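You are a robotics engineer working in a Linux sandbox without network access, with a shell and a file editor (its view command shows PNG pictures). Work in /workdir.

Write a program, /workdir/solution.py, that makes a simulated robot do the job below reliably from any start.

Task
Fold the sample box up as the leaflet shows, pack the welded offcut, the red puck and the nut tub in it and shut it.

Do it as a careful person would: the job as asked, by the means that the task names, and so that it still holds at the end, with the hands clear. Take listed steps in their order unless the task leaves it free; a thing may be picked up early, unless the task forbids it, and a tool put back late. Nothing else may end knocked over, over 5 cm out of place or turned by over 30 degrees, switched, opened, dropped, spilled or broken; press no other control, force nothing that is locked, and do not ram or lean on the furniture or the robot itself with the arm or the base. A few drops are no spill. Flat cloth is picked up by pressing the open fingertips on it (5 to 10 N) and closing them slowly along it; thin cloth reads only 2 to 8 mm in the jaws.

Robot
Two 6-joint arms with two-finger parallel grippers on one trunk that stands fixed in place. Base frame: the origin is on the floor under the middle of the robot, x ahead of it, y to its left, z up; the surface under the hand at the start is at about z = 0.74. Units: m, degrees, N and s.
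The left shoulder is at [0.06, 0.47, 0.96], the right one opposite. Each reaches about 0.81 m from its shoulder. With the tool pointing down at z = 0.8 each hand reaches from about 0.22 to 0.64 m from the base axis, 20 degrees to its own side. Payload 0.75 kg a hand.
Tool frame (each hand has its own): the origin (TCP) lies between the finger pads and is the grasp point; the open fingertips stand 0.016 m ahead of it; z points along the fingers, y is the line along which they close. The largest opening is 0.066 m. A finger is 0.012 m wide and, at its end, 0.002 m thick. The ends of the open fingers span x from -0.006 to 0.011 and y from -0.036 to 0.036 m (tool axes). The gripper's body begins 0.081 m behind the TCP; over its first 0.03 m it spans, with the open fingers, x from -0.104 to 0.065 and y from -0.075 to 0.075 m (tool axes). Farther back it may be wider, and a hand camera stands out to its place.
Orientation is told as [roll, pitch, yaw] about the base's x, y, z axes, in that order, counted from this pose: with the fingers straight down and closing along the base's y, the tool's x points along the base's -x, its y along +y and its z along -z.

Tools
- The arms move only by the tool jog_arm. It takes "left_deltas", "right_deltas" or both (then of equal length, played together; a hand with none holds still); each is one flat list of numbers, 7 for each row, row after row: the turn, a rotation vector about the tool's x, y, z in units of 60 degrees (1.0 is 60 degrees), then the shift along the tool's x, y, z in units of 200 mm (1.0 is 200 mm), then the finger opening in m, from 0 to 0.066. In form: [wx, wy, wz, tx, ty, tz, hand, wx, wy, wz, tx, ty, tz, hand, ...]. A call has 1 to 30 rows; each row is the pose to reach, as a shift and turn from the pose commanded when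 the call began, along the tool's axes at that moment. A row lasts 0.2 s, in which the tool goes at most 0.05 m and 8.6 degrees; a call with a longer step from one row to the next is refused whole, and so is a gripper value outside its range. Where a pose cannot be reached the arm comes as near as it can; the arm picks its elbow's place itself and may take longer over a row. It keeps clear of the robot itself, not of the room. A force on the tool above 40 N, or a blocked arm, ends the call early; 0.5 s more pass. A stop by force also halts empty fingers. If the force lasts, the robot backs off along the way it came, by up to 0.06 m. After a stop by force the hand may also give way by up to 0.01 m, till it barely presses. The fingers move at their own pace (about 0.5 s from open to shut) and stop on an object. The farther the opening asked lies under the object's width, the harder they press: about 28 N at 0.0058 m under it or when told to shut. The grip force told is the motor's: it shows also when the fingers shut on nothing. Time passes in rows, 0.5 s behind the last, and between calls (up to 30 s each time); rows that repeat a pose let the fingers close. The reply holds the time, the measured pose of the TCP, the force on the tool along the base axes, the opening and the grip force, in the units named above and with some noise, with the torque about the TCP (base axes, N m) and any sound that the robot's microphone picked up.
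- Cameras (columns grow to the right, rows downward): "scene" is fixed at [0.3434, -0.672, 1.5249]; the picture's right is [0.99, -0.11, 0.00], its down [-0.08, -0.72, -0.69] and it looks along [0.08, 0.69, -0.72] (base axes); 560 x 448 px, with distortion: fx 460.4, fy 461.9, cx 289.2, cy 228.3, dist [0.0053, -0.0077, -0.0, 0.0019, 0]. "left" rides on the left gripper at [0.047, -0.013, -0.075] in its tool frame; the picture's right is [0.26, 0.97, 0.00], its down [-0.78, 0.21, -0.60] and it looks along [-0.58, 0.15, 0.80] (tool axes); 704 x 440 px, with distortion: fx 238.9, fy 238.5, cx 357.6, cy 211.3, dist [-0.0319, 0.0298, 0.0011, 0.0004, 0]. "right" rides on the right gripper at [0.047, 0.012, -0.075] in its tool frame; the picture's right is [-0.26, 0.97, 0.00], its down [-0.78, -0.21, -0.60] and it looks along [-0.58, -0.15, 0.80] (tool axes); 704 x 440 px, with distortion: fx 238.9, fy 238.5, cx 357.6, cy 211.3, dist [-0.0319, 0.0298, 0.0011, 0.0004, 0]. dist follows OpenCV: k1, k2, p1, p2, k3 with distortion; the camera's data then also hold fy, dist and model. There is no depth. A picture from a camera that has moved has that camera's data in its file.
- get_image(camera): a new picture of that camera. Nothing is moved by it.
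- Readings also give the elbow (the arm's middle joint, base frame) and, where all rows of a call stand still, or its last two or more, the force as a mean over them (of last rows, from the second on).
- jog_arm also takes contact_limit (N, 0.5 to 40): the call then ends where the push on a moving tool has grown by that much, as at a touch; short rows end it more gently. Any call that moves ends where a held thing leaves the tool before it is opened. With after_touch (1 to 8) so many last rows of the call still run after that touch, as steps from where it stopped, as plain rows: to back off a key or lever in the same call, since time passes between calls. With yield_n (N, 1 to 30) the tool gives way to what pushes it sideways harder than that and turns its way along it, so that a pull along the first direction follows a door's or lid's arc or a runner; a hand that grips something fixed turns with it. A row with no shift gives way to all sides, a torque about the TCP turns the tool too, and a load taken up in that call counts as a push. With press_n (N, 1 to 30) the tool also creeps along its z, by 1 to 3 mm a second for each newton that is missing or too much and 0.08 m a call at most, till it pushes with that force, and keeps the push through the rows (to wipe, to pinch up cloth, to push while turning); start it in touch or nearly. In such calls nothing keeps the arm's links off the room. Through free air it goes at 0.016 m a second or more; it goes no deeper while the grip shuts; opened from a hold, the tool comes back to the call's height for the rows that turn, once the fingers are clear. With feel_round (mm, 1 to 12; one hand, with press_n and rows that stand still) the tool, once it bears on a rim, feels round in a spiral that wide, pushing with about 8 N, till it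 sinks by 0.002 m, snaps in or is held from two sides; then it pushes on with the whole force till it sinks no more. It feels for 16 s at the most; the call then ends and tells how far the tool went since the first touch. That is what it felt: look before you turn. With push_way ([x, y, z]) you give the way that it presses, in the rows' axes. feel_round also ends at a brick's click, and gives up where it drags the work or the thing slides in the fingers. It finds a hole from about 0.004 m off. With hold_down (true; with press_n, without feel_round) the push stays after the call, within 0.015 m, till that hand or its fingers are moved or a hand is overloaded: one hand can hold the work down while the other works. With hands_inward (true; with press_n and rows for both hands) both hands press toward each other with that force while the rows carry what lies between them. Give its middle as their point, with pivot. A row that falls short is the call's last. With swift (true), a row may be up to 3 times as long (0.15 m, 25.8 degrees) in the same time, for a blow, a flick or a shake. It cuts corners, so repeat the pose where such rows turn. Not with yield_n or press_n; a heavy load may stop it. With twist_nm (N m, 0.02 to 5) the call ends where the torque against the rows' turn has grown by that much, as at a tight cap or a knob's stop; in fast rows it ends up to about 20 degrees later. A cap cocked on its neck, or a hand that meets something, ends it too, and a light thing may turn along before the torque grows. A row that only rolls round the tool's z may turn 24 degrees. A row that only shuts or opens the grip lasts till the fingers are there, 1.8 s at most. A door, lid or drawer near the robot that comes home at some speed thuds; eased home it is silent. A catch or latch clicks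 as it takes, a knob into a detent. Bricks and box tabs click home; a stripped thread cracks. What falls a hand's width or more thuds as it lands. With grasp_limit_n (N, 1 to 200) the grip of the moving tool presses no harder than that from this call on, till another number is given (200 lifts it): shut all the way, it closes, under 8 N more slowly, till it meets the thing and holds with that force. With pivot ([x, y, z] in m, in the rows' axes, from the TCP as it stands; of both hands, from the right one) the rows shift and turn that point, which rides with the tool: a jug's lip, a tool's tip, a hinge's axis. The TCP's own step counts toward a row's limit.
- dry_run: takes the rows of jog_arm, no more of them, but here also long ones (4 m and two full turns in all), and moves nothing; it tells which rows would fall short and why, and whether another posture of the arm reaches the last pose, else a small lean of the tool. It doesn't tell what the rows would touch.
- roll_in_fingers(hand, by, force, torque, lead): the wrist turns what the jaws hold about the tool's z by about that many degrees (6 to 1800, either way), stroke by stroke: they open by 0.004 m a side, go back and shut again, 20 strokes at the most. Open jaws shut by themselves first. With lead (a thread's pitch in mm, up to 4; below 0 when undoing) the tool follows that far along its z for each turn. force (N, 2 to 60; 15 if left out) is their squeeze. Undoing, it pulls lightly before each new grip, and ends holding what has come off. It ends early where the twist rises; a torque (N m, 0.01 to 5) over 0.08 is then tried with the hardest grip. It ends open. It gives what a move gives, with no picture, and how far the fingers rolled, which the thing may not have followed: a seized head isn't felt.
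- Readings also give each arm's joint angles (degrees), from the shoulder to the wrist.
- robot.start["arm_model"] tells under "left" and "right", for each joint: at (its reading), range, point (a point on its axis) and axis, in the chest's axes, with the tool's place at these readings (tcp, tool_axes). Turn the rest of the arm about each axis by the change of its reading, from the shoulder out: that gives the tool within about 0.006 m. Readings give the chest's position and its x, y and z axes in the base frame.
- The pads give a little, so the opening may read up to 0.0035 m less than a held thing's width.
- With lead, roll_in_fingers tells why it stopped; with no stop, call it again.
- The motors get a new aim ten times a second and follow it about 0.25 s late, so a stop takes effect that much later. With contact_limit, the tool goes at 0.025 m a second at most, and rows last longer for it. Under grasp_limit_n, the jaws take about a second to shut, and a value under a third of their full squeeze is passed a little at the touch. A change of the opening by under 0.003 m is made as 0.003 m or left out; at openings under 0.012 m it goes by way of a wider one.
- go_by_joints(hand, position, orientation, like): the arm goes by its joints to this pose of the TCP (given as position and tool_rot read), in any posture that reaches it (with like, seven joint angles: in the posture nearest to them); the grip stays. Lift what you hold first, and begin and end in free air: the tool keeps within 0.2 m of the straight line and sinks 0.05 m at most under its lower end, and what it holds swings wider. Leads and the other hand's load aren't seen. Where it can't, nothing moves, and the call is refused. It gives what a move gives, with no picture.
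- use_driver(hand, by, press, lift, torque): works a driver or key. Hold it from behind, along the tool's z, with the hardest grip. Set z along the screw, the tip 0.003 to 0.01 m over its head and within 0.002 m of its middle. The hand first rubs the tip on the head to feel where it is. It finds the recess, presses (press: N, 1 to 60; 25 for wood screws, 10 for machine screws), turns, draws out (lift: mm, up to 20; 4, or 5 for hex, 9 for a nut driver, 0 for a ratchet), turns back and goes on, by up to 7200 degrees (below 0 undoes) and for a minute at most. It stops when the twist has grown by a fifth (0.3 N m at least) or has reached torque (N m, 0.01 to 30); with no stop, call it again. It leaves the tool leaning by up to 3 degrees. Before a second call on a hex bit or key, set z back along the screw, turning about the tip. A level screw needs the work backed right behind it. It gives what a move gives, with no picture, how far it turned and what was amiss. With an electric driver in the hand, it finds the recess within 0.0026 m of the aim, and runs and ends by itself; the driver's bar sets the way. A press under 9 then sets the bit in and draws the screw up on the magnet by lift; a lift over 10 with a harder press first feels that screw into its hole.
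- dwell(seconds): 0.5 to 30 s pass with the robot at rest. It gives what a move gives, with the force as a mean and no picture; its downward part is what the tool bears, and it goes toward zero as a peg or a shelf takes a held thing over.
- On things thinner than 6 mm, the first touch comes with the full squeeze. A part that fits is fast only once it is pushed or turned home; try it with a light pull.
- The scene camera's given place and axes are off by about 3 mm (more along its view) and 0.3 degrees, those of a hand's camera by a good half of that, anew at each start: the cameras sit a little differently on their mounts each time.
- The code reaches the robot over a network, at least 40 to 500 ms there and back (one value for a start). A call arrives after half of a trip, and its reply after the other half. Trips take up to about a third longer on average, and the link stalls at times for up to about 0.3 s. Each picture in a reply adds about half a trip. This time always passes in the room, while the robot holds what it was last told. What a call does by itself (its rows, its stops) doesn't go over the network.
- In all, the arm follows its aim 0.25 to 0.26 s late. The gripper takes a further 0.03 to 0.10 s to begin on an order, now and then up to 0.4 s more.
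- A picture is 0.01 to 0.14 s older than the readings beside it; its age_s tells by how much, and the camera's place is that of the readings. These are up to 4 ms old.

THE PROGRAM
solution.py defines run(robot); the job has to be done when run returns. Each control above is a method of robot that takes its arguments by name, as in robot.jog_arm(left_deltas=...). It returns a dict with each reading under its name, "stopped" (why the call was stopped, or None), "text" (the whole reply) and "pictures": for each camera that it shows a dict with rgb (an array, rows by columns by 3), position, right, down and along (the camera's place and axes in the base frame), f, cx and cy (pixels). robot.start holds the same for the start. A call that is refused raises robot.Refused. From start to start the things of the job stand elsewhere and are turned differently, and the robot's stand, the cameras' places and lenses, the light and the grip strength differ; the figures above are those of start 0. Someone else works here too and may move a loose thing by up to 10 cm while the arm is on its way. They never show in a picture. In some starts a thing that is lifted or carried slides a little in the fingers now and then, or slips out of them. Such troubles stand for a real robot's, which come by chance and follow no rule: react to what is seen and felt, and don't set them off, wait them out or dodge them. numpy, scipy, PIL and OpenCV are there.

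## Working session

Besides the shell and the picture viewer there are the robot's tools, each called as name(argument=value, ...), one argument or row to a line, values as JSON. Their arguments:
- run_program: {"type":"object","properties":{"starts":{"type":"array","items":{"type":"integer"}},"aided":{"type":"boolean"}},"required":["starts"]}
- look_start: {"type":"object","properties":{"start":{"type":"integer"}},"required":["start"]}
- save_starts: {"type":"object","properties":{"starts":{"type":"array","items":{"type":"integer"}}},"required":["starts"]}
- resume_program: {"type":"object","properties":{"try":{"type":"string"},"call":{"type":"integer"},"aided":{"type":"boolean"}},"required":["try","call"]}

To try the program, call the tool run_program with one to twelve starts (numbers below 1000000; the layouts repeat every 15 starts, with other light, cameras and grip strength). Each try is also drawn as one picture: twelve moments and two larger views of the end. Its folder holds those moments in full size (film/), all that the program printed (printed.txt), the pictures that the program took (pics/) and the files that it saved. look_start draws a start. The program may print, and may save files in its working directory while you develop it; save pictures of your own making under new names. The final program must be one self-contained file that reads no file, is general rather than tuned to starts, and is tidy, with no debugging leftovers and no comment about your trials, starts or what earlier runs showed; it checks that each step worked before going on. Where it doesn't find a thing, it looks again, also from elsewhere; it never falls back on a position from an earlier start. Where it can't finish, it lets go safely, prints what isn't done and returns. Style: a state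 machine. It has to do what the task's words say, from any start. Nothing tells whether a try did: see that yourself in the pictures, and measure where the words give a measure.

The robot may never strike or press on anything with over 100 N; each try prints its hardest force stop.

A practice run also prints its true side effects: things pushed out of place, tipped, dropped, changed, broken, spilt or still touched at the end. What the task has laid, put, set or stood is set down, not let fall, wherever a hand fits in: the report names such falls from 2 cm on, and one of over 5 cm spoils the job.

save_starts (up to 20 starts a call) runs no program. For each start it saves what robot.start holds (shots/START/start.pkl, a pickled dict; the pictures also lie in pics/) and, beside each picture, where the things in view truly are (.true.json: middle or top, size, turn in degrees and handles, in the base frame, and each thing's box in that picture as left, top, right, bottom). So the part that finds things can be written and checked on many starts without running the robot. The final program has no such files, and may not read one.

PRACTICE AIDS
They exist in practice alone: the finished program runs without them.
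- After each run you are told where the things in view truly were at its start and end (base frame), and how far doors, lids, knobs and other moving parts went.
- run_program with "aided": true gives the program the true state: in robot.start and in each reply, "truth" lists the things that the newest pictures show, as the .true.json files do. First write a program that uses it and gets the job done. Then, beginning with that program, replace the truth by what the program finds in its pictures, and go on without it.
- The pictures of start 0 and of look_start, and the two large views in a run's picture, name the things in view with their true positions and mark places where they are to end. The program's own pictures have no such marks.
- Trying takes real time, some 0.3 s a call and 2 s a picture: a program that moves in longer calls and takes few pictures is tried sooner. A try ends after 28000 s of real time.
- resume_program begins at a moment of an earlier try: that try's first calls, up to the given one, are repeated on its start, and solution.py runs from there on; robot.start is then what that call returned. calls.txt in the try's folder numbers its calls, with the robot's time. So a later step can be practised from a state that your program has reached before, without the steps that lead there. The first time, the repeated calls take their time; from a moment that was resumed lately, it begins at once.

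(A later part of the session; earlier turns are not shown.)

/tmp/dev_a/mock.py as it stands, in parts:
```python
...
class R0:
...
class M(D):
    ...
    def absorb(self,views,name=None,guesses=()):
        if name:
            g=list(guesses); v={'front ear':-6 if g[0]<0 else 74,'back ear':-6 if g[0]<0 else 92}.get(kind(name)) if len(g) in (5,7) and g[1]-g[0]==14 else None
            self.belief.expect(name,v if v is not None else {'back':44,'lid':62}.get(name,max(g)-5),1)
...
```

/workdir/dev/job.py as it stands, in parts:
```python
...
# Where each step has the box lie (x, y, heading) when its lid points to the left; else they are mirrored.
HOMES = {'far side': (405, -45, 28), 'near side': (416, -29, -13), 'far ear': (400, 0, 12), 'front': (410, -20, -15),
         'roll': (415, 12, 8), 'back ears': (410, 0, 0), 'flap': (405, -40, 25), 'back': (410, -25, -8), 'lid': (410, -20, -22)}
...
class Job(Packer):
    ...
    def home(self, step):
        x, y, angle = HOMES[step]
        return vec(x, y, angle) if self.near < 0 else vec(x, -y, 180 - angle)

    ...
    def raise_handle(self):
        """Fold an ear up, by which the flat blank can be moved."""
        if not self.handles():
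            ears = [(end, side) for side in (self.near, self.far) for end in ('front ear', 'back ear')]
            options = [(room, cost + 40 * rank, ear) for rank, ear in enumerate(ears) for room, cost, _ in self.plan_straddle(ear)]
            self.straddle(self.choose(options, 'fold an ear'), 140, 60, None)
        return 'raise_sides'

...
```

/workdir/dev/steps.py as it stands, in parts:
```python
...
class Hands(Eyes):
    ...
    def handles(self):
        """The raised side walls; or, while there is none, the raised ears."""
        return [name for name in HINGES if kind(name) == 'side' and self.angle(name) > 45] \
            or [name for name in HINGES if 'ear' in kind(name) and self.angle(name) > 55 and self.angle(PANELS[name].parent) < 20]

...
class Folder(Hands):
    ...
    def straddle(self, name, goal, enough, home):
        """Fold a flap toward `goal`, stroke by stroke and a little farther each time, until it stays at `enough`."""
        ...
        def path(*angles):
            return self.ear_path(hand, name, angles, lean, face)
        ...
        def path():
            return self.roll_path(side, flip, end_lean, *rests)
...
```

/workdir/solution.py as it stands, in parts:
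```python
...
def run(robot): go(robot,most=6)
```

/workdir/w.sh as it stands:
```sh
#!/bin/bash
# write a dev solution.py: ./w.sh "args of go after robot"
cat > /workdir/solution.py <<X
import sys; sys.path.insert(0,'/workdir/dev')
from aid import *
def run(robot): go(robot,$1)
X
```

```bash
cd /workdir/dev; sed -n 303,424p steps.py
```

```text
        for place in [home + offset for offset in offsets]:
            for spot in [self.belief.x[PLACE]] * bool(self.lies_at(place) and not any(self.lies_at(spot) for _, spot in tried)) + [place]:
                tried.append((room_at(spot), spot))
                if tried[-1][0] >= AMPLE - 0.25 * len(tried):
                    return spot
        return max(tried, key=lambda entry: entry[0])[1]

    def prepare(self, plan, home, what):
        """Have the box lie where a step has room, and choose how to do the step there."""
        if home is not None:
            place = self.find_place(plan, home)
            for _ in range(4):
                way = self.belief.way_to(place)
                if (np.linalg.norm(way[:2]) < 9 and abs(way[2]) < 4) or not self.carry(place):
                    break
        return self.choose(plan(), what)


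# ---------------------------------------------------------------- folding

LEVEL = -2.0      # the roll at which one fingertip is on the card and the other just over the table
UPRIGHTS = ('front', ('side', 1), ('side', -1), ('front ear', 1), ('front ear', -1))   # held by the double wall


def spring_back(angle):
    """Where a crease comes to rest after it was folded so far."""
    return 0.59 * (angle - 15)


class Straddle:
    """Folding a flap up with one hand: one finger pins the panel that the flap is hinged to, and the
    other takes the flap's edge along by friction while the hand rolls about the pinning fingertip."""

    def __init__(self, name, hand, spot, lean, flip):
        self.hand, self.spot, self.lean, self.flip = hand, spot, lean, flip
        self.outward, self.length = outward(name), depth(name)
        self.most, self.deepest = (38, 27) if 'ear' in kind(name) else (30, 14)
        self.begin_at(0)

    def begin_at(self, angle):
        self.start = max(angle, 0)
        self.inset = min(59.5 - self.length * cos(self.start) - 3 * sin(self.start), max(self.length + 3, 30))

    def aim(self, belief, roll, opening, lift=0.0, push=PRESS):
        R = tool_axes(belief.axes @ self.outward, self.lean, -roll, self.flip)
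        pin = belief.to_world(self.spot - self.outward * self.inset + Z * (CARD + lift))
        return touch(pin, R, opening, -self.flip, -Z * push)

    def edge(self, angle, short=0.0):
        """The flap's outer face at its edge, or `short` of it, from the pinning fingertip: outward and up."""
        radius = self.length - short
        return vec(self.inset + radius * cos(angle) + 1.5 * sin(angle), radius * sin(angle) - 1.5 - 1.5 * cos(angle))

    def grip(self, angle):
        """Roll and opening that bring the flap to an angle."""
        edge, bite = self.edge(angle), min(self.edge(self.start)[1] + CARD, self.deepest)
        roll = np.clip(atan2(edge[1], edge[0]) - np.degrees(np.arcsin(min(1, bite / np.linalg.norm(edge)))), LEVEL, self.most)
        if angle - roll > 90:
            roll = min(atan2(*self.edge(angle, bite)[::-1]), self.most)
            return roll, self.inset * (cos(roll) + sin(roll) * cos(angle - roll) / sin(angle - roll)) + 1.5
        return roll, edge @ [cos(roll), sin(roll)] - 0.1 * (edge @ [-sin(roll), cos(roll)])

    def stroke(self, belief, goal):
        """The aims of one stroke and the angle it gets to: the edge sticks to the pad until the flap is well ahead of the roll."""
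        end = next(angle for angle in range(int(self.start), 181) if angle >= goal or self.grip(angle)[0] >= self.most)
        if end - self.most > 58:
            end = goal
        grips = [self.grip(angle) for angle in np.linspace(self.start, end, int((end - self.start) / 7) + 2)]
        return [self.aim(belief, roll, max(opening - 4, 3)) for roll, opening in grips], end

    def outline(self, belief):
        return [self.aim(belief, LEVEL, OPEN, lift, 0) for lift in (0, 45)] + [self.aim(belief, self.most, opening) for opening in (OPEN, 3)]


def strip_point(front, top, inner, radius=26):
    """A point of the inner wall's outer face, so far from its crease, and the face's normal, in the box's axes."""
    def way(angle):
        return vec(0, -cos(angle), sin(angle))
    total = front + top + inner
    return PANELS['front'].pivot + 37.2 * way(front) + 6.7 * way(front + top) + radius * way(total) + 1.5 * way(total - 90), way(total - 90)


def floor_point(beyond, height):
    """A point so far outside the front wall's crease, and so high."""
    return vec(0, PANELS['front'].pivot[1] - beyond, height), Z


class Folder(Hands):
    """The ways of folding the blank."""

    # ---- a flap, with one hand

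    def plan_straddle(self, name):
        obstacles = self.box_points(without=name)
        leans = (0, -10, 10, -18, 18, -25, 25, -32, 32)
        for hand, (rank, spot), lean, flip in itertools.product(HANDS, enumerate(crease_spots(name)), leans, (1, -1)):
            fold = Straddle(name, hand, spot, lean, flip)
            yield self.room(hand, fold.outline(self.belief), obstacles), 0.6 * abs(lean) + 3 * (rank > 0), fold

    def straddle(self, name, goal, enough, home):
        """Fold a flap toward `goal`, stroke by stroke and a little farther each time, until it stays at `enough`."""
        fold = self.prepare(lambda: self.plan_straddle(name), home, f'fold the {kind(name)}')
        belief, hand, idle = self.belief, fold.hand, 0
        self.park(other(hand))
        fold.begin_at(self.angle(name))
        self.travel({hand: fold.aim(belief, LEVEL, OPEN, 45, 0)})
        self.look(hand)
        while idle < 3:
            fold.begin_at(self.angle(name))
            self.reach({hand: fold.aim(belief, LEVEL, OPEN, 8, 0)}, step=15)
            if fold.start < 15:
                self.look(hand)
            self.move({hand: [fold.aim(belief, LEVEL, OPEN, 0, 0), fold.aim(belief, LEVEL, OPEN)]}, step=4, stay=1)
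            path, end = fold.stroke(belief, goal)
            self.mark(hand)  # dev
            self.move({hand: [fold.aim(belief, fold.grip(fold.start)[0], OPEN), path[0]]}, turn=4, step=5, stay=2, grasp_limit_n=9)
            self.move({hand: path}, turn=4, step=5, stay=3, grasp_limit_n=9 if end < 100 else 22)
            self.report(f'stroke to {end}', hand)  # dev
            away = path[-1].R[:, 1] * fold.flip
            eased, freed = path[-1].but(away * 5, push=NO_PUSH), path[-1].but(away * (OPEN - path[-1].opening) / 2 + Z * 2, OPEN, NO_PUSH)
            over = fold.aim(belief, LEVEL, OPEN, 22, 0)
            self.move({hand: [eased, freed, freed.but(Z * 10), over]}, step=8, stay=1, free=True, grasp_limit_n=200)
```

```bash
cd /workdir/dev; cat > m7.py <<'X'
import sys; sys.path.insert(0,'/workdir/dev')
from mock import *
import io,contextlib,re
class F(M):
    def raise_handle(self):
        if not self.handles():
            ears = [(end, side) for side in (self.near, self.far) for end in ('front ear', 'back ear')]
            self.straddle(ears[self.which], 140, 60, self.home('far side') if 0 else None)
        return 'raise_sides'
    def fold_back_ears(self):
        print(' OK',end=''); raise StopIteration
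    def enter(self,state):
        if state=='recover': print(' FAIL',end=''); raise StopIteration
for w in (1,2,3):
  for k in map(int,sys.argv[1:]):
    F.k=k; F.loud=False; F.which=w; b=F(R0(k)); s=io.StringIO()
    with contextlib.redirect_stdout(s):
        try: b.run()
        except StopIteration: pass
    print(w,re.sub(r'   route heights.*\n','',s.getvalue()).replace('\n',' ')[:330])
X
(python3 m7.py 1 3 7 > /tmp/m1.txt 2>&1) & python3 m7.py 9 13 14 > /tmp/m2.txt 2>&1; wait; cat /tmp/m1.txt /tmp/m2.txt
```

```text
1 1 edge [364, 221] leaf 420 [441 147 34] fold_backear 2;raise_sides: no room to fold the front ear  FAIL
1 3 edge [225, 225] leaf 645 raise_handle: no room to fold the back ear  FAIL
1 7 edge [281, 280] leaf 615 [460 15 -164] fold_backear 10;[405 45 -198] fold_frontear 13;[405 45 -208] bend_side 14;[416 29 -167] turn_backear 11; OK
2 1 edge [364, 221] leaf 420 [441 147 34] fold_frontear 2; carry 10; carry 10; carry 10;[441 147 28] fold_frontear 12;[405 -45 28] bend_side 14; OK
2 3 edge [225, 225] leaf 645 raise_handle: no room to fold the front ear  FAIL
2 7 edge [281, 280] leaf 615 raise_handle: no room to fold the front ear  FAIL
3 1 edge [364, 221] leaf 420 [441 147 34] fold_backear 1;raise_sides: no room to fold the front ear  FAIL
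3 3 edge [225, 225] leaf 645 raise_handle: no room to fold the back ear  FAIL
3 7 edge [281, 280] leaf 615 raise_handle: no room to fold the back ear  FAIL
1 9 edge [280, 283] leaf 590 [453 92 -162] fold_backear 9;[405 45 -198] fold_frontear 13;[405 45 -208] bend_side 14;[416 29 -167] turn_backear 11; OK
1 13 edge [285, 285] leaf 685 [418 -5 -11] fold_backear 11;[405 -45 18] fold_frontear 13;[405 -45 28] bend_side 14;[416 -29 -13] turn_backear 11; OK
1 14 edge [275, 272] leaf 615 [405 -40 -19] fold_backear 11;[405 -45 18] fold_frontear 13;[405 -45 28] bend_side 14;[416 -29 -13] turn_backear 11; OK
2 9 edge [280, 283] leaf 590 raise_handle: no room to fold the front ear  FAIL
2 13 edge [285, 285] leaf 685 raise_handle: no room to fold the front ear  FAIL
2 14 edge [275, 272] leaf 615 raise_handle: no room to fold the front ear  FAIL
3 9 edge [280, 283] leaf 590 raise_handle: no room to fold the back ear  FAIL
3 13 edge [285, 285] leaf 685 raise_handle: no room to fold the back ear  FAIL
3 14 edge [275, 272] leaf 615 raise_handle: no room to fold the back ear  FAIL
```

```bash
cd /workdir
./w.sh "most=6"; cat solution.py
```

```text
import sys; sys.path.insert(0,'/workdir/dev')
from aid import *
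def run(robot): go(robot,most=6)
```

run_program(
  starts=[122,129,130,131,132,133,134,135,136,138,139,140],
  aided=true,
)

```text
start 122: the program ran to its end; ended at 1345 s after 692 calls; force stops 0; side effects: none; picture: runs/094_start122/film.png
truly, at the start (base frame, m): sample box middle [0.377, 0.057, 0.741], turned 161.0 degrees; welded offcut middle [0.304, -0.361, 0.751], turned 99.0 degrees; sample box inside top [0.377, 0.055, 0.743], turned 161.0 degrees; red puck middle [0.383, -0.244, 0.75], turned 92.0 degrees; nut tub middle [0.313, 0.297, 0.753], turned 27.0 degrees; sample box left lid wing middle [0.415, -0.118, 0.741], turned to 0.0 degrees (shut 90.0, open 0.0); sample box lid flap middle [0.306, -0.149, 0.741], turned to 0.0 degrees (shut 90.0, open 0.0); sample box lid middle [0.328, -0.085, 0.741], turned to -0.0 degrees (shut 90.0, open 0.0); sample box right side middle [0.28, 0.091, 0.741], turned to 0.0 degrees (shut 90.0, open 0.0); sample box front wall middle [0.403, 0.13, 0.741], turned to -0.0 degrees (shut 90.0, open 0.0); sample box right front ear middle [0.307, 0.165, 0.741], turned to -0.0 degrees (shut 90.0, open 0.0); sample box left back ear middle [0.449, -0.049, 0.741], turned to 0.0 degrees (shut 90.0, open 0.0); sample box wall top middle [0.41, 0.151, 0.741], turned to -0.0 degrees (shut 90.0, open 0.0); sample box inner wall middle [0.417, 0.171, 0.741], turned to 0.0 degrees (shut 90.0, open 0.0); sample box back wall middle [0.352, -0.017, 0.741], turned to -0.0 degrees (shut 90.0, open 0.0); sample box right back ear middle [0.256, 0.018, 0.741], turned to 0.0 degrees (shut 90.0, open 0.0)
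truly, at the end (base frame, m): sample box inside top [0.412, 0.02, 0.743], turned -158.0 degrees; sample box wall top middle [0.39, 0.073, 0.779], turned to 82.3 degrees (shut 90.0, open 0.0); sample box front wall middle [0.389, 0.076, 0.76], turned to 89.2 degrees (shut 90.0, open 0.0); sample box inner wall middle [0.392, 0.07, 0.761], turned to 96.5 degrees (shut 90.0, open 0.0); sample box lid flap middle [0.393, 0.066, 0.76], turned to 83.1 degrees (shut 90.0, open 0.0); sample box back wall middle [0.434, -0.034, 0.76], turned to 86.4 degrees (shut 90.0, open 0.0); sample box right lid wing middle [0.34, -0.014, 0.763], turned to 90.5 degrees (shut 90.0, open 0.0); sample box right side middle [0.333, -0.01, 0.76], turned to 89.7 degrees (shut 90.0, open 0.0); sample box lid middle [0.414, 0.015, 0.776], turned to 96.0 degrees (shut 90.0, open 0.0); sample box left side middle [0.489, 0.053, 0.76], turned to 89.5 degrees (shut 90.0, open 0.0)
truly, parts that move: sample box left lid wing turns from 90 (shut) to 0 (open) degrees: 0 at the start, 0 to 172 on the way, 92.5 at the end; sample box lid flap turns from 90 (shut) to 0 (open) degrees: 0 at the start, 0 to 104.7 on the way, 83.1 at the end; sample box lid turns from 90 (shut) to 0 (open) degrees: -0 at the start, -4 to 96 on the way, 96 at the end; sample box right side turns from 90 (shut) to 0 (open) degrees: 0 at the start, -1 to 141.7 on the way, 89.7 at the end; sample box front wall turns from 90 (shut) to 0 (open) degrees: -0 at the start, -0 to 91.3 on the way, 89.2 at the end; sample box right front ear turns from 90 (shut) to 0 (open) degrees: -0 at the start, -56 to 149.7 on the way, 89.5 at the end; sample box left back ear turns from 90 (shut) to 0 (open) degrees: 0 at the start, -1.4 to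 172 on the way, 93.9 at the end; sample box wall top turns from 90 (shut) to 0 (open) degrees: -0 at the start, -0.7 to 99.2 on the way, 82.3 at the end

start 129: the program ran to its end; ended at 1199 s after 666 calls; force stops 0; side effects: none; picture: runs/094_start129/film.png
truly, at the start (base frame, m): sample box middle [0.453, 0.092, 0.741], turned -162.0 degrees; welded offcut middle [0.422, -0.229, 0.751], turned -126.0 degrees; sample box inside top [0.454, 0.091, 0.743], turned -162.0 degrees; red puck middle [0.487, -0.407, 0.75], turned -43.0 degrees; nut tub middle [0.321, 0.301, 0.753], turned 2.0 degrees; sample box right lid wing middle [0.413, -0.082, 0.741], turned to 0.0 degrees (shut 90.0, open 0.0); sample box right back ear middle [0.38, -0.013, 0.741], turned to 0.0 degrees (shut 90.0, open 0.0); sample box lid middle [0.5, -0.05, 0.741], turned to -0.0 degrees (shut 90.0, open 0.0); sample box right side middle [0.356, 0.06, 0.741], turned to 0.0 degrees (shut 90.0, open 0.0); sample box lid flap middle [0.522, -0.115, 0.741], turned to 0.0 degrees (shut 90.0, open 0.0); sample box back wall middle [0.478, 0.019, 0.741], turned to -0.0 degrees (shut 90.0, open 0.0); sample box right front ear middle [0.331, 0.135, 0.741], turned to -0.0 degrees (shut 90.0, open 0.0); sample box front wall middle [0.429, 0.166, 0.741], turned to -0.0 degrees (shut 90.0, open 0.0); sample box wall top middle [0.422, 0.187, 0.741], turned to -0.0 degrees (shut 90.0, open 0.0); sample box inner wall middle [0.415, 0.208, 0.741], turned to 0.0 degrees (shut 90.0, open 0.0); sample box left lid wing middle [0.589, -0.024, 0.741], turned to 0.0 degrees (shut 90.0, open 0.0)
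truly, at the end (base frame, m): sample box inside top [0.411, 0.018, 0.743], turned -158.0 degrees; sample box wall top middle [0.389, 0.071, 0.779], turned to 82.1 degrees (shut 90.0, open 0.0); sample box front wall middle [0.387, 0.074, 0.76], turned to 89.2 degrees (shut 90.0, open 0.0); sample box inner wall middle [0.39, 0.068, 0.761], turned to 96.8 degrees (shut 90.0, open 0.0); sample box lid flap middle [0.392, 0.063, 0.759], turned to 82.7 degrees (shut 90.0, open 0.0); sample box back wall middle [0.433, -0.036, 0.76], turned to 86.4 degrees (shut 90.0, open 0.0); sample box right lid wing middle [0.339, -0.016, 0.762], turned to 90.6 degrees (shut 90.0, open 0.0); sample box right side middle [0.332, -0.013, 0.76], turned to 89.9 degrees (shut 90.0, open 0.0); sample box lid middle [0.413, 0.013, 0.776], turned to 96.3 degrees (shut 90.0, open 0.0); sample box left side middle [0.488, 0.051, 0.76], turned to 89.5 degrees (shut 90.0, open 0.0)
truly, parts that move: sample box right lid wing turns from 90 (shut) to 0 (open) degrees: 0 at the start, 0 to 172 on the way, 90.6 at the end; sample box right back ear turns from 90 (shut) to 0 (open) degrees: 0 at the start, -8.2 to 172 on the way, 89.4 at the end; sample box lid turns from 90 (shut) to 0 (open) degrees: -0 at the start, -3.8 to 96.3 on the way, 96.3 at the end; sample box right side turns from 90 (shut) to 0 (open) degrees: 0 at the start, -0.8 to 138.4 on the way, 89.9 at the end; sample box lid flap turns from 90 (shut) to 0 (open) degrees: 0 at the start, 0 to 102.4 on the way, 82.7 at the end; sample box back wall turns from 90 (shut) to 0 (open) degrees: -0 at the start, -9.3 to 90.9 on the way, 86.4 at the end; sample box right front ear turns from 90 (shut) to 0 (open) degrees: -0 at the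 start, -54 to 149.7 on the way, 89.5 at the end; sample box front wall turns from 90 (shut) to 0 (open) degrees: -0 at the start, -0 to 91.5 on the way, 89.2 at the end

start 130: the program ran to its end; ended at 1210 s after 656 calls; force stops 0; side effects: none; picture: runs/094_start130/film.png
truly, at the start (base frame, m): sample box middle [0.404, 0.152, 0.741], turned -160.0 degrees; welded offcut middle [0.351, -0.224, 0.751], turned 65.0 degrees; sample box inside top [0.405, 0.151, 0.743], turned -160.0 degrees; red puck middle [0.477, -0.282, 0.75], turned 1.0 degrees; nut tub middle [0.42, 0.345, 0.753], turned 13.0 degrees; sample box right lid wing middle [0.368, -0.023, 0.741], turned to 0.0 degrees (shut 90.0, open 0.0); sample box lid flap middle [0.477, -0.054, 0.741], turned to 0.0 degrees (shut 90.0, open 0.0); sample box right back ear middle [0.334, 0.046, 0.741], turned to 0.0 degrees (shut 90.0, open 0.0); sample box lid middle [0.454, 0.011, 0.741], turned to -0.0 degrees (shut 90.0, open 0.0); sample box front wall middle [0.378, 0.226, 0.741], turned to -0.0 degrees (shut 90.0, open 0.0); sample box wall top middle [0.371, 0.246, 0.741], turned to -0.0 degrees (shut 90.0, open 0.0); sample box inner wall middle [0.364, 0.266, 0.741], turned to 0.0 degrees (shut 90.0, open 0.0); sample box right front ear middle [0.281, 0.192, 0.741], turned to -0.0 degrees (shut 90.0, open 0.0); sample box right side middle [0.307, 0.118, 0.741], turned to 0.0 degrees (shut 90.0, open 0.0); sample box back wall middle [0.43, 0.079, 0.741], turned to -0.0 degrees (shut 90.0, open 0.0); sample box left front ear middle [0.474, 0.26, 0.741], turned to 0.0 degrees (shut 90.0, open 0.0)
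truly, at the end (base frame, m): sample box inside top [0.41, 0.017, 0.743], turned -158.0 degrees; sample box wall top middle [0.388, 0.071, 0.779], turned to 80.6 degrees (shut 90.0, open 0.0); sample box front wall middle [0.387, 0.074, 0.76], turned to 89.3 degrees (shut 90.0, open 0.0); sample box inner wall middle [0.389, 0.067, 0.761], turned to 98.2 degrees (shut 90.0, open 0.0); sample box lid flap middle [0.391, 0.063, 0.759], turned to 82.8 degrees (shut 90.0, open 0.0); sample box back wall middle [0.432, -0.037, 0.76], turned to 86.3 degrees (shut 90.0, open 0.0); sample box right lid wing middle [0.338, -0.016, 0.762], turned to 90.0 degrees (shut 90.0, open 0.0); sample box right side middle [0.332, -0.013, 0.76], turned to 89.8 degrees (shut 90.0, open 0.0); sample box lid middle [0.412, 0.012, 0.776], turned to 96.3 degrees (shut 90.0, open 0.0); sample box left side middle [0.487, 0.051, 0.76], turned to 89.7 degrees (shut 90.0, open 0.0)
truly, parts that move: sample box right lid wing turns from 90 (shut) to 0 (open) degrees: 0 at the start, 0 to 172 on the way, 90 at the end; sample box lid flap turns from 90 (shut) to 0 (open) degrees: 0 at the start, 0 to 105 on the way, 82.8 at the end; sample box right back ear turns from 90 (shut) to 0 (open) degrees: 0 at the start, -18.7 to 171 on the way, 89.3 at the end; sample box lid turns from 90 (shut) to 0 (open) degrees: -0 at the start, -3.1 to 96.3 on the way, 96.3 at the end; sample box front wall turns from 90 (shut) to 0 (open) degrees: -0 at the start, -0 to 91.5 on the way, 89.3 at the end; sample box wall top turns from 90 (shut) to 0 (open) degrees: -0 at the start, -1 to 98.4 on the way, 80.6 at the end; sample box inner wall turns from 90 (shut) to 0 (open) degrees: 0 at the start, -0.8 to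 109.1 on the way, 98.2 at the end; sample box right front ear turns from 90 (shut) to 0 (open) degrees: -0 at the start, -47.8 to 150.3 on the way, 89.5 at the end

start 131: the program ran to its end; ended at 1335 s after 690 calls; force stops 0; side effects: none; picture: runs/094_start131/film.png
truly, at the start (base frame, m): sample box middle [0.406, -0.003, 0.741], turned -168.0 degrees; welded offcut middle [0.278, -0.22, 0.751], turned 114.0 degrees; sample box inside top [0.407, -0.005, 0.743], turned -168.0 degrees; red puck middle [0.441, -0.344, 0.75], turned -112.0 degrees; nut tub middle [0.282, 0.275, 0.753], turned 23.0 degrees; sample box lid flap middle [0.451, -0.217, 0.741], turned to 0.0 degrees (shut 90.0, open 0.0); sample box lid middle [0.437, -0.15, 0.741], turned to -0.0 degrees (shut 90.0, open 0.0); sample box right lid wing middle [0.347, -0.171, 0.741], turned to 0.0 degrees (shut 90.0, open 0.0); sample box left lid wing middle [0.529, -0.133, 0.741], turned to 0.0 degrees (shut 90.0, open 0.0); sample box inner wall middle [0.382, 0.116, 0.741], turned to 0.0 degrees (shut 90.0, open 0.0); sample box wall top middle [0.386, 0.095, 0.741], turned to -0.0 degrees (shut 90.0, open 0.0); sample box front wall middle [0.391, 0.073, 0.741], turned to -0.0 degrees (shut 90.0, open 0.0); sample box right front ear middle [0.29, 0.053, 0.741], turned to -0.0 degrees (shut 90.0, open 0.0); sample box back wall middle [0.422, -0.079, 0.741], turned to -0.0 degrees (shut 90.0, open 0.0); sample box right side middle [0.306, -0.024, 0.741], turned to 0.0 degrees (shut 90.0, open 0.0); box leaflet middle [0.717, -0.122, 0.873], turned -93.0 degrees
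truly, at the end (base frame, m): sample box inside top [0.414, 0.028, 0.743], turned -157.0 degrees; sample box wall top middle [0.392, 0.081, 0.779], turned to 83.3 degrees (shut 90.0, open 0.0); sample box front wall middle [0.391, 0.084, 0.76], turned to 89.2 degrees (shut 90.0, open 0.0); sample box inner wall middle [0.394, 0.078, 0.761], turned to 95.6 degrees (shut 90.0, open 0.0); sample box lid flap middle [0.395, 0.073, 0.758], turned to 82.8 degrees (shut 90.0, open 0.0); sample box back wall middle [0.437, -0.026, 0.76], turned to 87.0 degrees (shut 90.0, open 0.0); sample box right lid wing middle [0.343, -0.006, 0.762], turned to 90.6 degrees (shut 90.0, open 0.0); sample box lid middle [0.416, 0.023, 0.775], turned to 96.4 degrees (shut 90.0, open 0.0); sample box right side middle [0.336, -0.003, 0.76], turned to 89.8 degrees (shut 90.0, open 0.0); sample box left side middle [0.491, 0.062, 0.76], turned to 89.8 degrees (shut 90.0, open 0.0); box leaflet middle [0.717, -0.122, 0.873], turned -93.0 degrees
truly, parts that move: sample box lid flap turns from 90 (shut) to 0 (open) degrees: 0 at the start, 0 to 102.2 on the way, 82.8 at the end; sample box lid turns from 90 (shut) to 0 (open) degrees: -0 at the start, -2.4 to 96.4 on the way, 96.4 at the end; sample box right lid wing turns from 90 (shut) to 0 (open) degrees: 0 at the start, 0 to 172 on the way, 90.6 at the end; sample box left lid wing turns from 90 (shut) to 0 (open) degrees: 0 at the start, 0 to 162.5 on the way, 89.5 at the end; sample box inner wall turns from 90 (shut) to 0 (open) degrees: 0 at the start, -0.7 to 110.1 on the way, 95.6 at the end; sample box wall top turns from 90 (shut) to 0 (open) degrees: -0 at the start, -0.8 to 98.4 on the way, 83.3 at the end; sample box front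 wall turns from 90 (shut) to 0 (open) degrees: -0 at the start, -0 to 90.9 on the way, 89.2 at the end; sample box right front ear turns from 90 (shut) to 0 (open) degrees: -0 at the start, -53.6 to 149.4 on the way, 89.4 at the end

start 132: the program ran to its end; ended at 1391 s after 713 calls; force stops 0; side effects: none; picture: runs/094_start132/film.png
truly, at the start (base frame, m): sample box middle [0.411, 0.074, 0.741], turned -138.0 degrees; welded offcut middle [0.362, -0.333, 0.751], turned -20.0 degrees; sample box inside top [0.412, 0.073, 0.743], turned -138.0 degrees; red puck middle [0.411, -0.239, 0.75], turned 31.0 degrees; nut tub middle [0.333, 0.288, 0.753], turned 63.0 degrees; sample box front wall middle [0.359, 0.132, 0.741], turned to -0.0 degrees (shut 90.0, open 0.0); sample box wall top middle [0.344, 0.148, 0.741], turned to -0.0 degrees (shut 90.0, open 0.0); sample box inner wall middle [0.33, 0.164, 0.741], turned to 0.0 degrees (shut 90.0, open 0.0); sample box left front ear middle [0.434, 0.201, 0.741], turned to 0.0 degrees (shut 90.0, open 0.0); sample box left side middle [0.487, 0.143, 0.741], turned to 0.0 degrees (shut 90.0, open 0.0); sample box right front ear middle [0.283, 0.063, 0.741], turned to -0.0 degrees (shut 90.0, open 0.0); sample box back wall middle [0.464, 0.017, 0.741], turned to -0.0 degrees (shut 90.0, open 0.0); sample box right side middle [0.335, 0.005, 0.741], turned to 0.0 degrees (shut 90.0, open 0.0); sample box left back ear middle [0.539, 0.086, 0.741], turned to 0.0 degrees (shut 90.0, open 0.0); sample box right back ear middle [0.388, -0.052, 0.741], turned to 0.0 degrees (shut 90.0, open 0.0); sample box right lid wing middle [0.446, -0.101, 0.741], turned to 0.0 degrees (shut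 90.0, open 0.0)
truly, at the end (base frame, m): sample box inside top [0.419, 0.017, 0.743], turned -157.0 degrees; sample box wall top middle [0.397, 0.071, 0.779], turned to 82.2 degrees (shut 90.0, open 0.0); sample box front wall middle [0.396, 0.074, 0.76], turned to 89.2 degrees (shut 90.0, open 0.0); sample box inner wall middle [0.398, 0.067, 0.761], turned to 96.6 degrees (shut 90.0, open 0.0); sample box lid flap middle [0.4, 0.063, 0.759], turned to 82.6 degrees (shut 90.0, open 0.0); sample box back wall middle [0.441, -0.037, 0.76], turned to 86.3 degrees (shut 90.0, open 0.0); sample box right lid wing middle [0.347, -0.017, 0.762], turned to 90.2 degrees (shut 90.0, open 0.0); sample box right side middle [0.341, -0.013, 0.76], turned to 89.8 degrees (shut 90.0, open 0.0); sample box lid middle [0.421, 0.012, 0.776], turned to 96.5 degrees (shut 90.0, open 0.0); sample box left side middle [0.496, 0.051, 0.76], turned to 89.7 degrees (shut 90.0, open 0.0)
truly, parts that move: sample box front wall turns from 90 (shut) to 0 (open) degrees: -0 at the start, -0 to 91.7 on the way, 89.2 at the end; sample box wall top turns from 90 (shut) to 0 (open) degrees: -0 at the start, -0.9 to 98.8 on the way, 82.2 at the end; sample box inner wall turns from 90 (shut) to 0 (open) degrees: 0 at the start, -1.1 to 109.2 on the way, 96.6 at the end; sample box left front ear turns from 90 (shut) to 0 (open) degrees: 0 at the start, -4.5 to 154.9 on the way, 89.5 at the end; sample box left side turns from 90 (shut) to 0 (open) degrees: 0 at the start, 0 to 136.5 on the way, 89.7 at the end; sample box right front ear turns from 90 (shut) to 0 (open) degrees: -0 at the start, -52.5 to 153.1 on the way, 89.5 at the end; sample box back wall turns from 90 (shut) to 0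 (open) degrees: -0 at the start, -9 to 90.9 on the way, 86.3 at the end; sample box right side turns from 90 (shut) to 0 (open) degrees: 0 at the start, -0.8 to 139.2 on the way, 89.8 at the end

start 133: the program ran to its end; ended at 1521 s after 705 calls; force stops 0; side effects: none; picture: runs/094_start133/film.png
truly, at the start (base frame, m): sample box middle [0.418, -0.005, 0.741], turned -11.0 degrees; welded offcut middle [0.452, -0.307, 0.751], turned 140.0 degrees; sample box inside top [0.418, -0.004, 0.743], turned -11.0 degrees; red puck middle [0.405, -0.23, 0.75], turned -86.0 degrees; nut tub middle [0.454, 0.294, 0.753], turned -41.0 degrees; sample box left back ear middle [0.333, 0.09, 0.741], turned to 0.0 degrees (shut 90.0, open 0.0); sample box left side middle [0.317, 0.015, 0.741], turned to 0.0 degrees (shut 90.0, open 0.0); sample box left lid wing middle [0.357, 0.163, 0.741], turned to 0.0 degrees (shut 90.0, open 0.0); sample box inner wall middle [0.394, -0.124, 0.741], turned to 0.0 degrees (shut 90.0, open 0.0); sample box back wall middle [0.433, 0.071, 0.741], turned to -0.0 degrees (shut 90.0, open 0.0); sample box wall top middle [0.398, -0.103, 0.741], turned to -0.0 degrees (shut 90.0, open 0.0); sample box lid middle [0.448, 0.142, 0.741], turned to -0.0 degrees (shut 90.0, open 0.0); sample box front wall middle [0.402, -0.081, 0.741], turned to -0.0 degrees (shut 90.0, open 0.0); sample box left front ear middle [0.302, -0.062, 0.741], turned to 0.0 degrees (shut 90.0, open 0.0); sample box lid flap middle [0.461, 0.209, 0.741], turned to 0.0 degrees (shut 90.0, open 0.0); sample box right front ear middle [0.503, -0.102, 0.741], turned to -0.0 degrees (shut 90.0, open 0.0)
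truly, at the end (base frame, m): sample box inside top [0.411, -0.017, 0.743], turned -22.0 degrees; sample box wall top middle [0.39, -0.071, 0.779], turned to 82.3 degrees (shut 90.0, open 0.0); sample box front wall middle [0.389, -0.074, 0.76], turned to 89.2 degrees (shut 90.0, open 0.0); sample box inner wall middle [0.392, -0.067, 0.761], turned to 96.5 degrees (shut 90.0, open 0.0); sample box lid flap middle [0.393, -0.063, 0.759], turned to 82.9 degrees (shut 90.0, open 0.0); sample box left back ear middle [0.373, 0.057, 0.76], turned to 89.2 degrees (shut 90.0, open 0.0); sample box back wall middle [0.433, 0.037, 0.76], turned to 86.4 degrees (shut 90.0, open 0.0); sample box left lid wing middle [0.339, 0.016, 0.762], turned to 89.5 degrees (shut 90.0, open 0.0); sample box left side middle [0.332, 0.012, 0.76], turned to 89.6 degrees (shut 90.0, open 0.0); sample box lid middle [0.413, -0.012, 0.776], turned to 96.2 degrees (shut 90.0, open 0.0); sample box right side middle [0.489, -0.049, 0.76], turned to 89.6 degrees (shut 90.0, open 0.0); scrap tray middle [0.395, -0.67, 0.754], turned -90.0 degrees
truly, parts that move: sample box left back ear turns from 90 (shut) to 0 (open) degrees: 0 at the start, -12.7 to 172 on the way, 89.2 at the end; sample box left side turns from 90 (shut) to 0 (open) degrees: 0 at the start, -1.3 to 140.6 on the way, 89.6 at the end; sample box left lid wing turns from 90 (shut) to 0 (open) degrees: 0 at the start, 0 to 172 on the way, 89.5 at the end; sample box inner wall turns from 90 (shut) to 0 (open) degrees: 0 at the start, -0.1 to 109.4 on the way, 96.5 at the end; sample box back wall turns from 90 (shut) to 0 (open) degrees: -0 at the start, -8.8 to 90.9 on the way, 86.4 at the end; sample box wall top turns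 from 90 (shut) to 0 (open) degrees: -0 at the start, -0 to 98.7 on the way, 82.3 at the end; sample box lid turns from 90 (shut) to 0 (open) degrees: -0 at the start, -2.6 to 96.2 on the way, 96.2 at the end; sample box front wall turns from 90 (shut) to 0 (open) degrees: -0 at the start, -0 to 91.4 on the way, 89.2 at the end

start 134: the program ran to its end; ended at 1206 s after 645 calls; force stops 0; side effects: none; picture: runs/094_start134/film.png
truly, at the start (base frame, m): sample box middle [0.405, -0.04, 0.741], turned -19.0 degrees; welded offcut middle [0.337, -0.244, 0.751], turned 103.0 degrees; sample box inside top [0.406, -0.039, 0.743], turned -19.0 degrees; red puck middle [0.446, -0.245, 0.75], turned 137.0 degrees; nut tub middle [0.442, 0.289, 0.753], turned -36.0 degrees; sample box inner wall middle [0.365, -0.155, 0.741], turned to 0.0 degrees (shut 90.0, open 0.0); sample box wall top middle [0.372, -0.134, 0.741], turned to -0.0 degrees (shut 90.0, open 0.0); sample box front wall middle [0.379, -0.114, 0.741], turned to -0.0 degrees (shut 90.0, open 0.0); sample box right front ear middle [0.476, -0.149, 0.741], turned to -0.0 degrees (shut 90.0, open 0.0); sample box left back ear middle [0.334, 0.066, 0.741], turned to 0.0 degrees (shut 90.0, open 0.0); sample box left lid wing middle [0.368, 0.134, 0.741], turned to 0.0 degrees (shut 90.0, open 0.0); sample box left side middle [0.308, -0.006, 0.741], turned to 0.0 degrees (shut 90.0, open 0.0); sample box back wall middle [0.431, 0.033, 0.741], turned to -0.0 degrees (shut 90.0, open 0.0); sample box lid middle [0.455, 0.101, 0.741], turned to -0.0 degrees (shut 90.0, open 0.0); sample box left front ear middle [0.283, -0.08, 0.741], turned to 0.0 degrees (shut 90.0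, open 0.0); sample box right side middle [0.502, -0.075, 0.741], turned to 0.0 degrees (shut 90.0, open 0.0)
truly, at the end (base frame, m): sample box inside top [0.412, -0.022, 0.743], turned -23.0 degrees; sample box wall top middle [0.39, -0.075, 0.779], turned to 80.7 degrees (shut 90.0, open 0.0); sample box front wall middle [0.389, -0.078, 0.76], turned to 89.2 degrees (shut 90.0, open 0.0); sample box inner wall middle [0.391, -0.072, 0.761], turned to 98.1 degrees (shut 90.0, open 0.0); sample box lid flap middle [0.393, -0.068, 0.759], turned to 82.7 degrees (shut 90.0, open 0.0); sample box left back ear middle [0.375, 0.052, 0.76], turned to 89.2 degrees (shut 90.0, open 0.0); sample box left lid wing middle [0.341, 0.012, 0.762], turned to 90.0 degrees (shut 90.0, open 0.0); sample box back wall middle [0.435, 0.032, 0.76], turned to 86.3 degrees (shut 90.0, open 0.0); sample box lid middle [0.415, -0.017, 0.776], turned to 96.4 degrees (shut 90.0, open 0.0); sample box right side middle [0.489, -0.056, 0.76], turned to 89.6 degrees (shut 90.0, open 0.0); sample box left side middle [0.334, 0.009, 0.76], turned to 89.9 degrees (shut 90.0, open 0.0); scrap tray middle [0.395, -0.67, 0.754], turned -90.0 degrees
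truly, parts that move: sample box inner wall turns from 90 (shut) to 0 (open) degrees: 0 at the start, -0.6 to 110.2 on the way, 98.1 at the end; sample box wall top turns from 90 (shut) to 0 (open) degrees: -0 at the start, -0.2 to 98 on the way, 80.7 at the end; sample box front wall turns from 90 (shut) to 0 (open) degrees: -0 at the start, -0 to 91.4 on the way, 89.2 at the end; sample box right front ear turns from 90 (shut) to 0 (open) degrees: -0 at the start, -0.8 to 157.7 on the way, 89.5 at the end; sample box left back ear turns from 90 (shut) to 0 (open) degrees: 0 at the start, -7.4 to 170.7 on the way, 89.2 at the end; sample box left lid wing turns from 90 (shut) to 0 (open) degrees: 0 at the start, 0 to 172 on the way, 90 at the end; sample box left side turns from 90 (shut) to 0 (open) degrees: 0 at the start, -1.2 to 138 on the way, 89.9 at the end; sample box back wall turns from 90 (shut) to 0 (open) degrees: -0 at the start, -9.2 to 90.8 on the way, 86.3 at the end

start 135: the program ran to its end; ended at 1321 s after 680 calls; force stops 0; side effects: none; picture: runs/094_start135/film.png
truly, at the start (base frame, m): sample box middle [0.497, 0.087, 0.741], turned 167.0 degrees; welded offcut middle [0.389, -0.325, 0.751], turned -49.0 degrees; sample box inside top [0.497, 0.086, 0.743], turned 167.0 degrees; red puck middle [0.405, -0.226, 0.75], turned 108.0 degrees; nut tub middle [0.389, 0.312, 0.753], turned -104.0 degrees; sample box right lid wing middle [0.374, -0.041, 0.741], turned to 0.0 degrees (shut 90.0, open 0.0); sample box lid flap middle [0.45, -0.126, 0.741], turned to 0.0 degrees (shut 90.0, open 0.0); sample box lid middle [0.465, -0.059, 0.741], turned to -0.0 degrees (shut 90.0, open 0.0); sample box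 right back ear middle [0.381, 0.035, 0.741], turned to 0.0 degrees (shut 90.0, open 0.0); sample box back wall middle [0.481, 0.012, 0.741], turned to -0.0 degrees (shut 90.0, open 0.0); sample box left lid wing middle [0.555, -0.082, 0.741], turned to 0.0 degrees (shut 90.0, open 0.0); sample box right side middle [0.397, 0.11, 0.741], turned to 0.0 degrees (shut 90.0, open 0.0); sample box left back ear middle [0.581, -0.01, 0.741], turned to 0.0 degrees (shut 90.0, open 0.0); sample box right front ear middle [0.415, 0.186, 0.741], turned to -0.0 degrees (shut 90.0, open 0.0); sample box left side middle [0.598, 0.065, 0.741], turned to 0.0 degrees (shut 90.0, open 0.0); sample box front wall middle [0.514, 0.163, 0.741], turned to -0.0 degrees (shut 90.0, open 0.0)
truly, at the end (base frame, m): sample box inside top [0.416, 0.016, 0.743], turned -158.0 degrees; sample box wall top middle [0.395, 0.07, 0.779], turned to 81.9 degrees (shut 90.0, open 0.0); sample box front wall middle [0.393, 0.073, 0.76], turned to 89.2 degrees (shut 90.0, open 0.0); sample box inner wall middle [0.396, 0.066, 0.761], turned to 96.9 degrees (shut 90.0, open 0.0); sample box lid flap middle [0.398, 0.062, 0.758], turned to 82.5 degrees (shut 90.0, open 0.0); sample box back wall middle [0.437, -0.038, 0.76], turned to 86.7 degrees (shut 90.0, open 0.0); sample box right lid wing middle [0.343, -0.017, 0.762], turned to 90.6 degrees (shut 90.0, open 0.0); sample box right side middle [0.337, -0.013, 0.76], turned to 89.8 degrees (shut 90.0, open 0.0); sample box lid middle [0.418, 0.011, 0.775], turned to 96.7 degrees (shut 90.0, open 0.0); sample box left side middle [0.493, 0.049, 0.76], turned to 89.9 degrees (shut 90.0, open 0.0)
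truly, parts that move: sample box right lid wing turns from 90 (shut) to 0 (open) degrees: 0 at the start, 0 to 172 on the way, 90.6 at the end; sample box lid flap turns from 90 (shut) to 0 (open) degrees: 0 at the start, 0 to 106.8 on the way, 82.5 at the end; sample box lid turns from 90 (shut) to 0 (open) degrees: -0 at the start, -3.9 to 96.7 on the way, 96.7 at the end; sample box right back ear turns from 90 (shut) to 0 (open) degrees: 0 at the start, -7.8 to 172 on the way, 89.2 at the end; sample box back wall turns from 90 (shut) to 0 (open) degrees: -0 at the start, -9.5 to 90.9 on the way, 86.7 at the end; sample box left lid wing turns from 90 (shut) to 0 (open) degrees: 0 at the start, 0 to 172 on the way, 95.8 at the end; sample box right side turns from 90 (shut) to 0 (open) degrees: 0 at the start, -0.6 to 138.2 on the way, 89.8 at the end; sample box left back ear turns from 90 (shut) to 0 (open) degrees: 0 at the start, 0 to 172 on the way, 90.7 at the end

start 136: the program ran to its end; ended at 1373 s after 706 calls; force stops 0; side effects: none; picture: runs/094_start136/film.png
truly, at the start (base frame, m): sample box middle [0.441, 0.147, 0.741], turned 34.0 degrees; welded offcut middle [0.423, -0.087, 0.751], turned -68.0 degrees; sample box inside top [0.44, 0.148, 0.743], turned 34.0 degrees; red puck middle [0.566, -0.064, 0.75], turned 170.0 degrees; nut tub middle [0.31, 0.002, 0.753], turned -92.0 degrees; sample box lid middle [0.358, 0.272, 0.741], turned to -0.0 degrees (shut 90.0, open 0.0); sample box back wall middle [0.398, 0.211, 0.741], turned to -0.0 degrees (shut 90.0, open 0.0); sample box left lid wing middle [0.279, 0.222, 0.741], turned to 0.0 degrees (shut 90.0, open 0.0); sample box right lid wing middle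 [0.433, 0.325, 0.741], turned to 0.0 degrees (shut 90.0, open 0.0); sample box lid flap middle [0.32, 0.328, 0.741], turned to 0.0 degrees (shut 90.0, open 0.0); sample box left back ear middle [0.314, 0.154, 0.741], turned to 0.0 degrees (shut 90.0, open 0.0); sample box right back ear middle [0.483, 0.268, 0.741], turned to 0.0 degrees (shut 90.0, open 0.0); sample box left side middle [0.356, 0.09, 0.741], turned to 0.0 degrees (shut 90.0, open 0.0); sample box right side middle [0.527, 0.204, 0.741], turned to 0.0 degrees (shut 90.0, open 0.0); sample box front wall middle [0.485, 0.082, 0.741], turned to -0.0 degrees (shut 90.0, open 0.0); box leaflet middle [0.622, 0.407, 0.873], turned -41.0 degrees
truly, at the end (base frame, m): sample box inside top [0.409, -0.018, 0.743], turned -22.0 degrees; sample box wall top middle [0.387, -0.071, 0.779], turned to 81.1 degrees (shut 90.0, open 0.0); box leaflet middle [0.622, 0.407, 0.873], turned -41.0 degrees; sample box front wall middle [0.386, -0.074, 0.76], turned to 89.2 degrees (shut 90.0, open 0.0); sample box inner wall middle [0.389, -0.068, 0.761], turned to 97.7 degrees (shut 90.0, open 0.0); sample box lid flap middle [0.39, -0.063, 0.758], turned to 82.3 degrees (shut 90.0, open 0.0); sample box left back ear middle [0.371, 0.056, 0.76], turned to 89.3 degrees (shut 90.0, open 0.0); sample box back wall middle [0.431, 0.037, 0.76], turned to 86.4 degrees (shut 90.0, open 0.0); sample box left lid wing middle [0.337, 0.016, 0.762], turned to 90.0 degrees (shut 90.0, open 0.0); sample box left side middle [0.33, 0.012, 0.76], turned to 89.8 degrees (shut 90.0, open 0.0); sample box lid middle [0.411, -0.013, 0.775], turned to 96.8 degrees (shut 90.0, open 0.0); sample box right side middle [0.486, -0.051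, 0.76], turned to 89.8 degrees (shut 90.0, open 0.0); sample box right lid wing middle [0.484, -0.044, 0.762], turned to 91.6 degrees (shut 90.0, open 0.0)
truly, parts that move: sample box lid turns from 90 (shut) to 0 (open) degrees: -0 at the start, -2.1 to 96.8 on the way, 96.8 at the end; sample box back wall turns from 90 (shut) to 0 (open) degrees: -0 at the start, -7.7 to 90.9 on the way, 86.4 at the end; sample box left lid wing turns from 90 (shut) to 0 (open) degrees: 0 at the start, 0 to 172 on the way, 90 at the end; sample box right lid wing turns from 90 (shut) to 0 (open) degrees: 0 at the start, 0 to 172 on the way, 91.6 at the end; sample box lid flap turns from 90 (shut) to 0 (open) degrees: 0 at the start, 0 to 100.7 on the way, 82.3 at the end; sample box left back ear turns from 90 (shut) to 0 (open) degrees: 0 at the start, -10.7 to 172 on the way, 89.3 at the end; sample box right back ear turns from 90 (shut) to 0 (open) degrees: 0 at the start, 0 to 172 on the way, 90.4 at the end; sample box left side turns from 90 (shut) to 0 (open) degrees: 0 at the start, -1.4 to 139.5 on the way, 89.8 at the end

start 138: the program ran to its end; ended at 1299 s after 651 calls; force stops 0; side effects: none; picture: runs/094_start138/film.png
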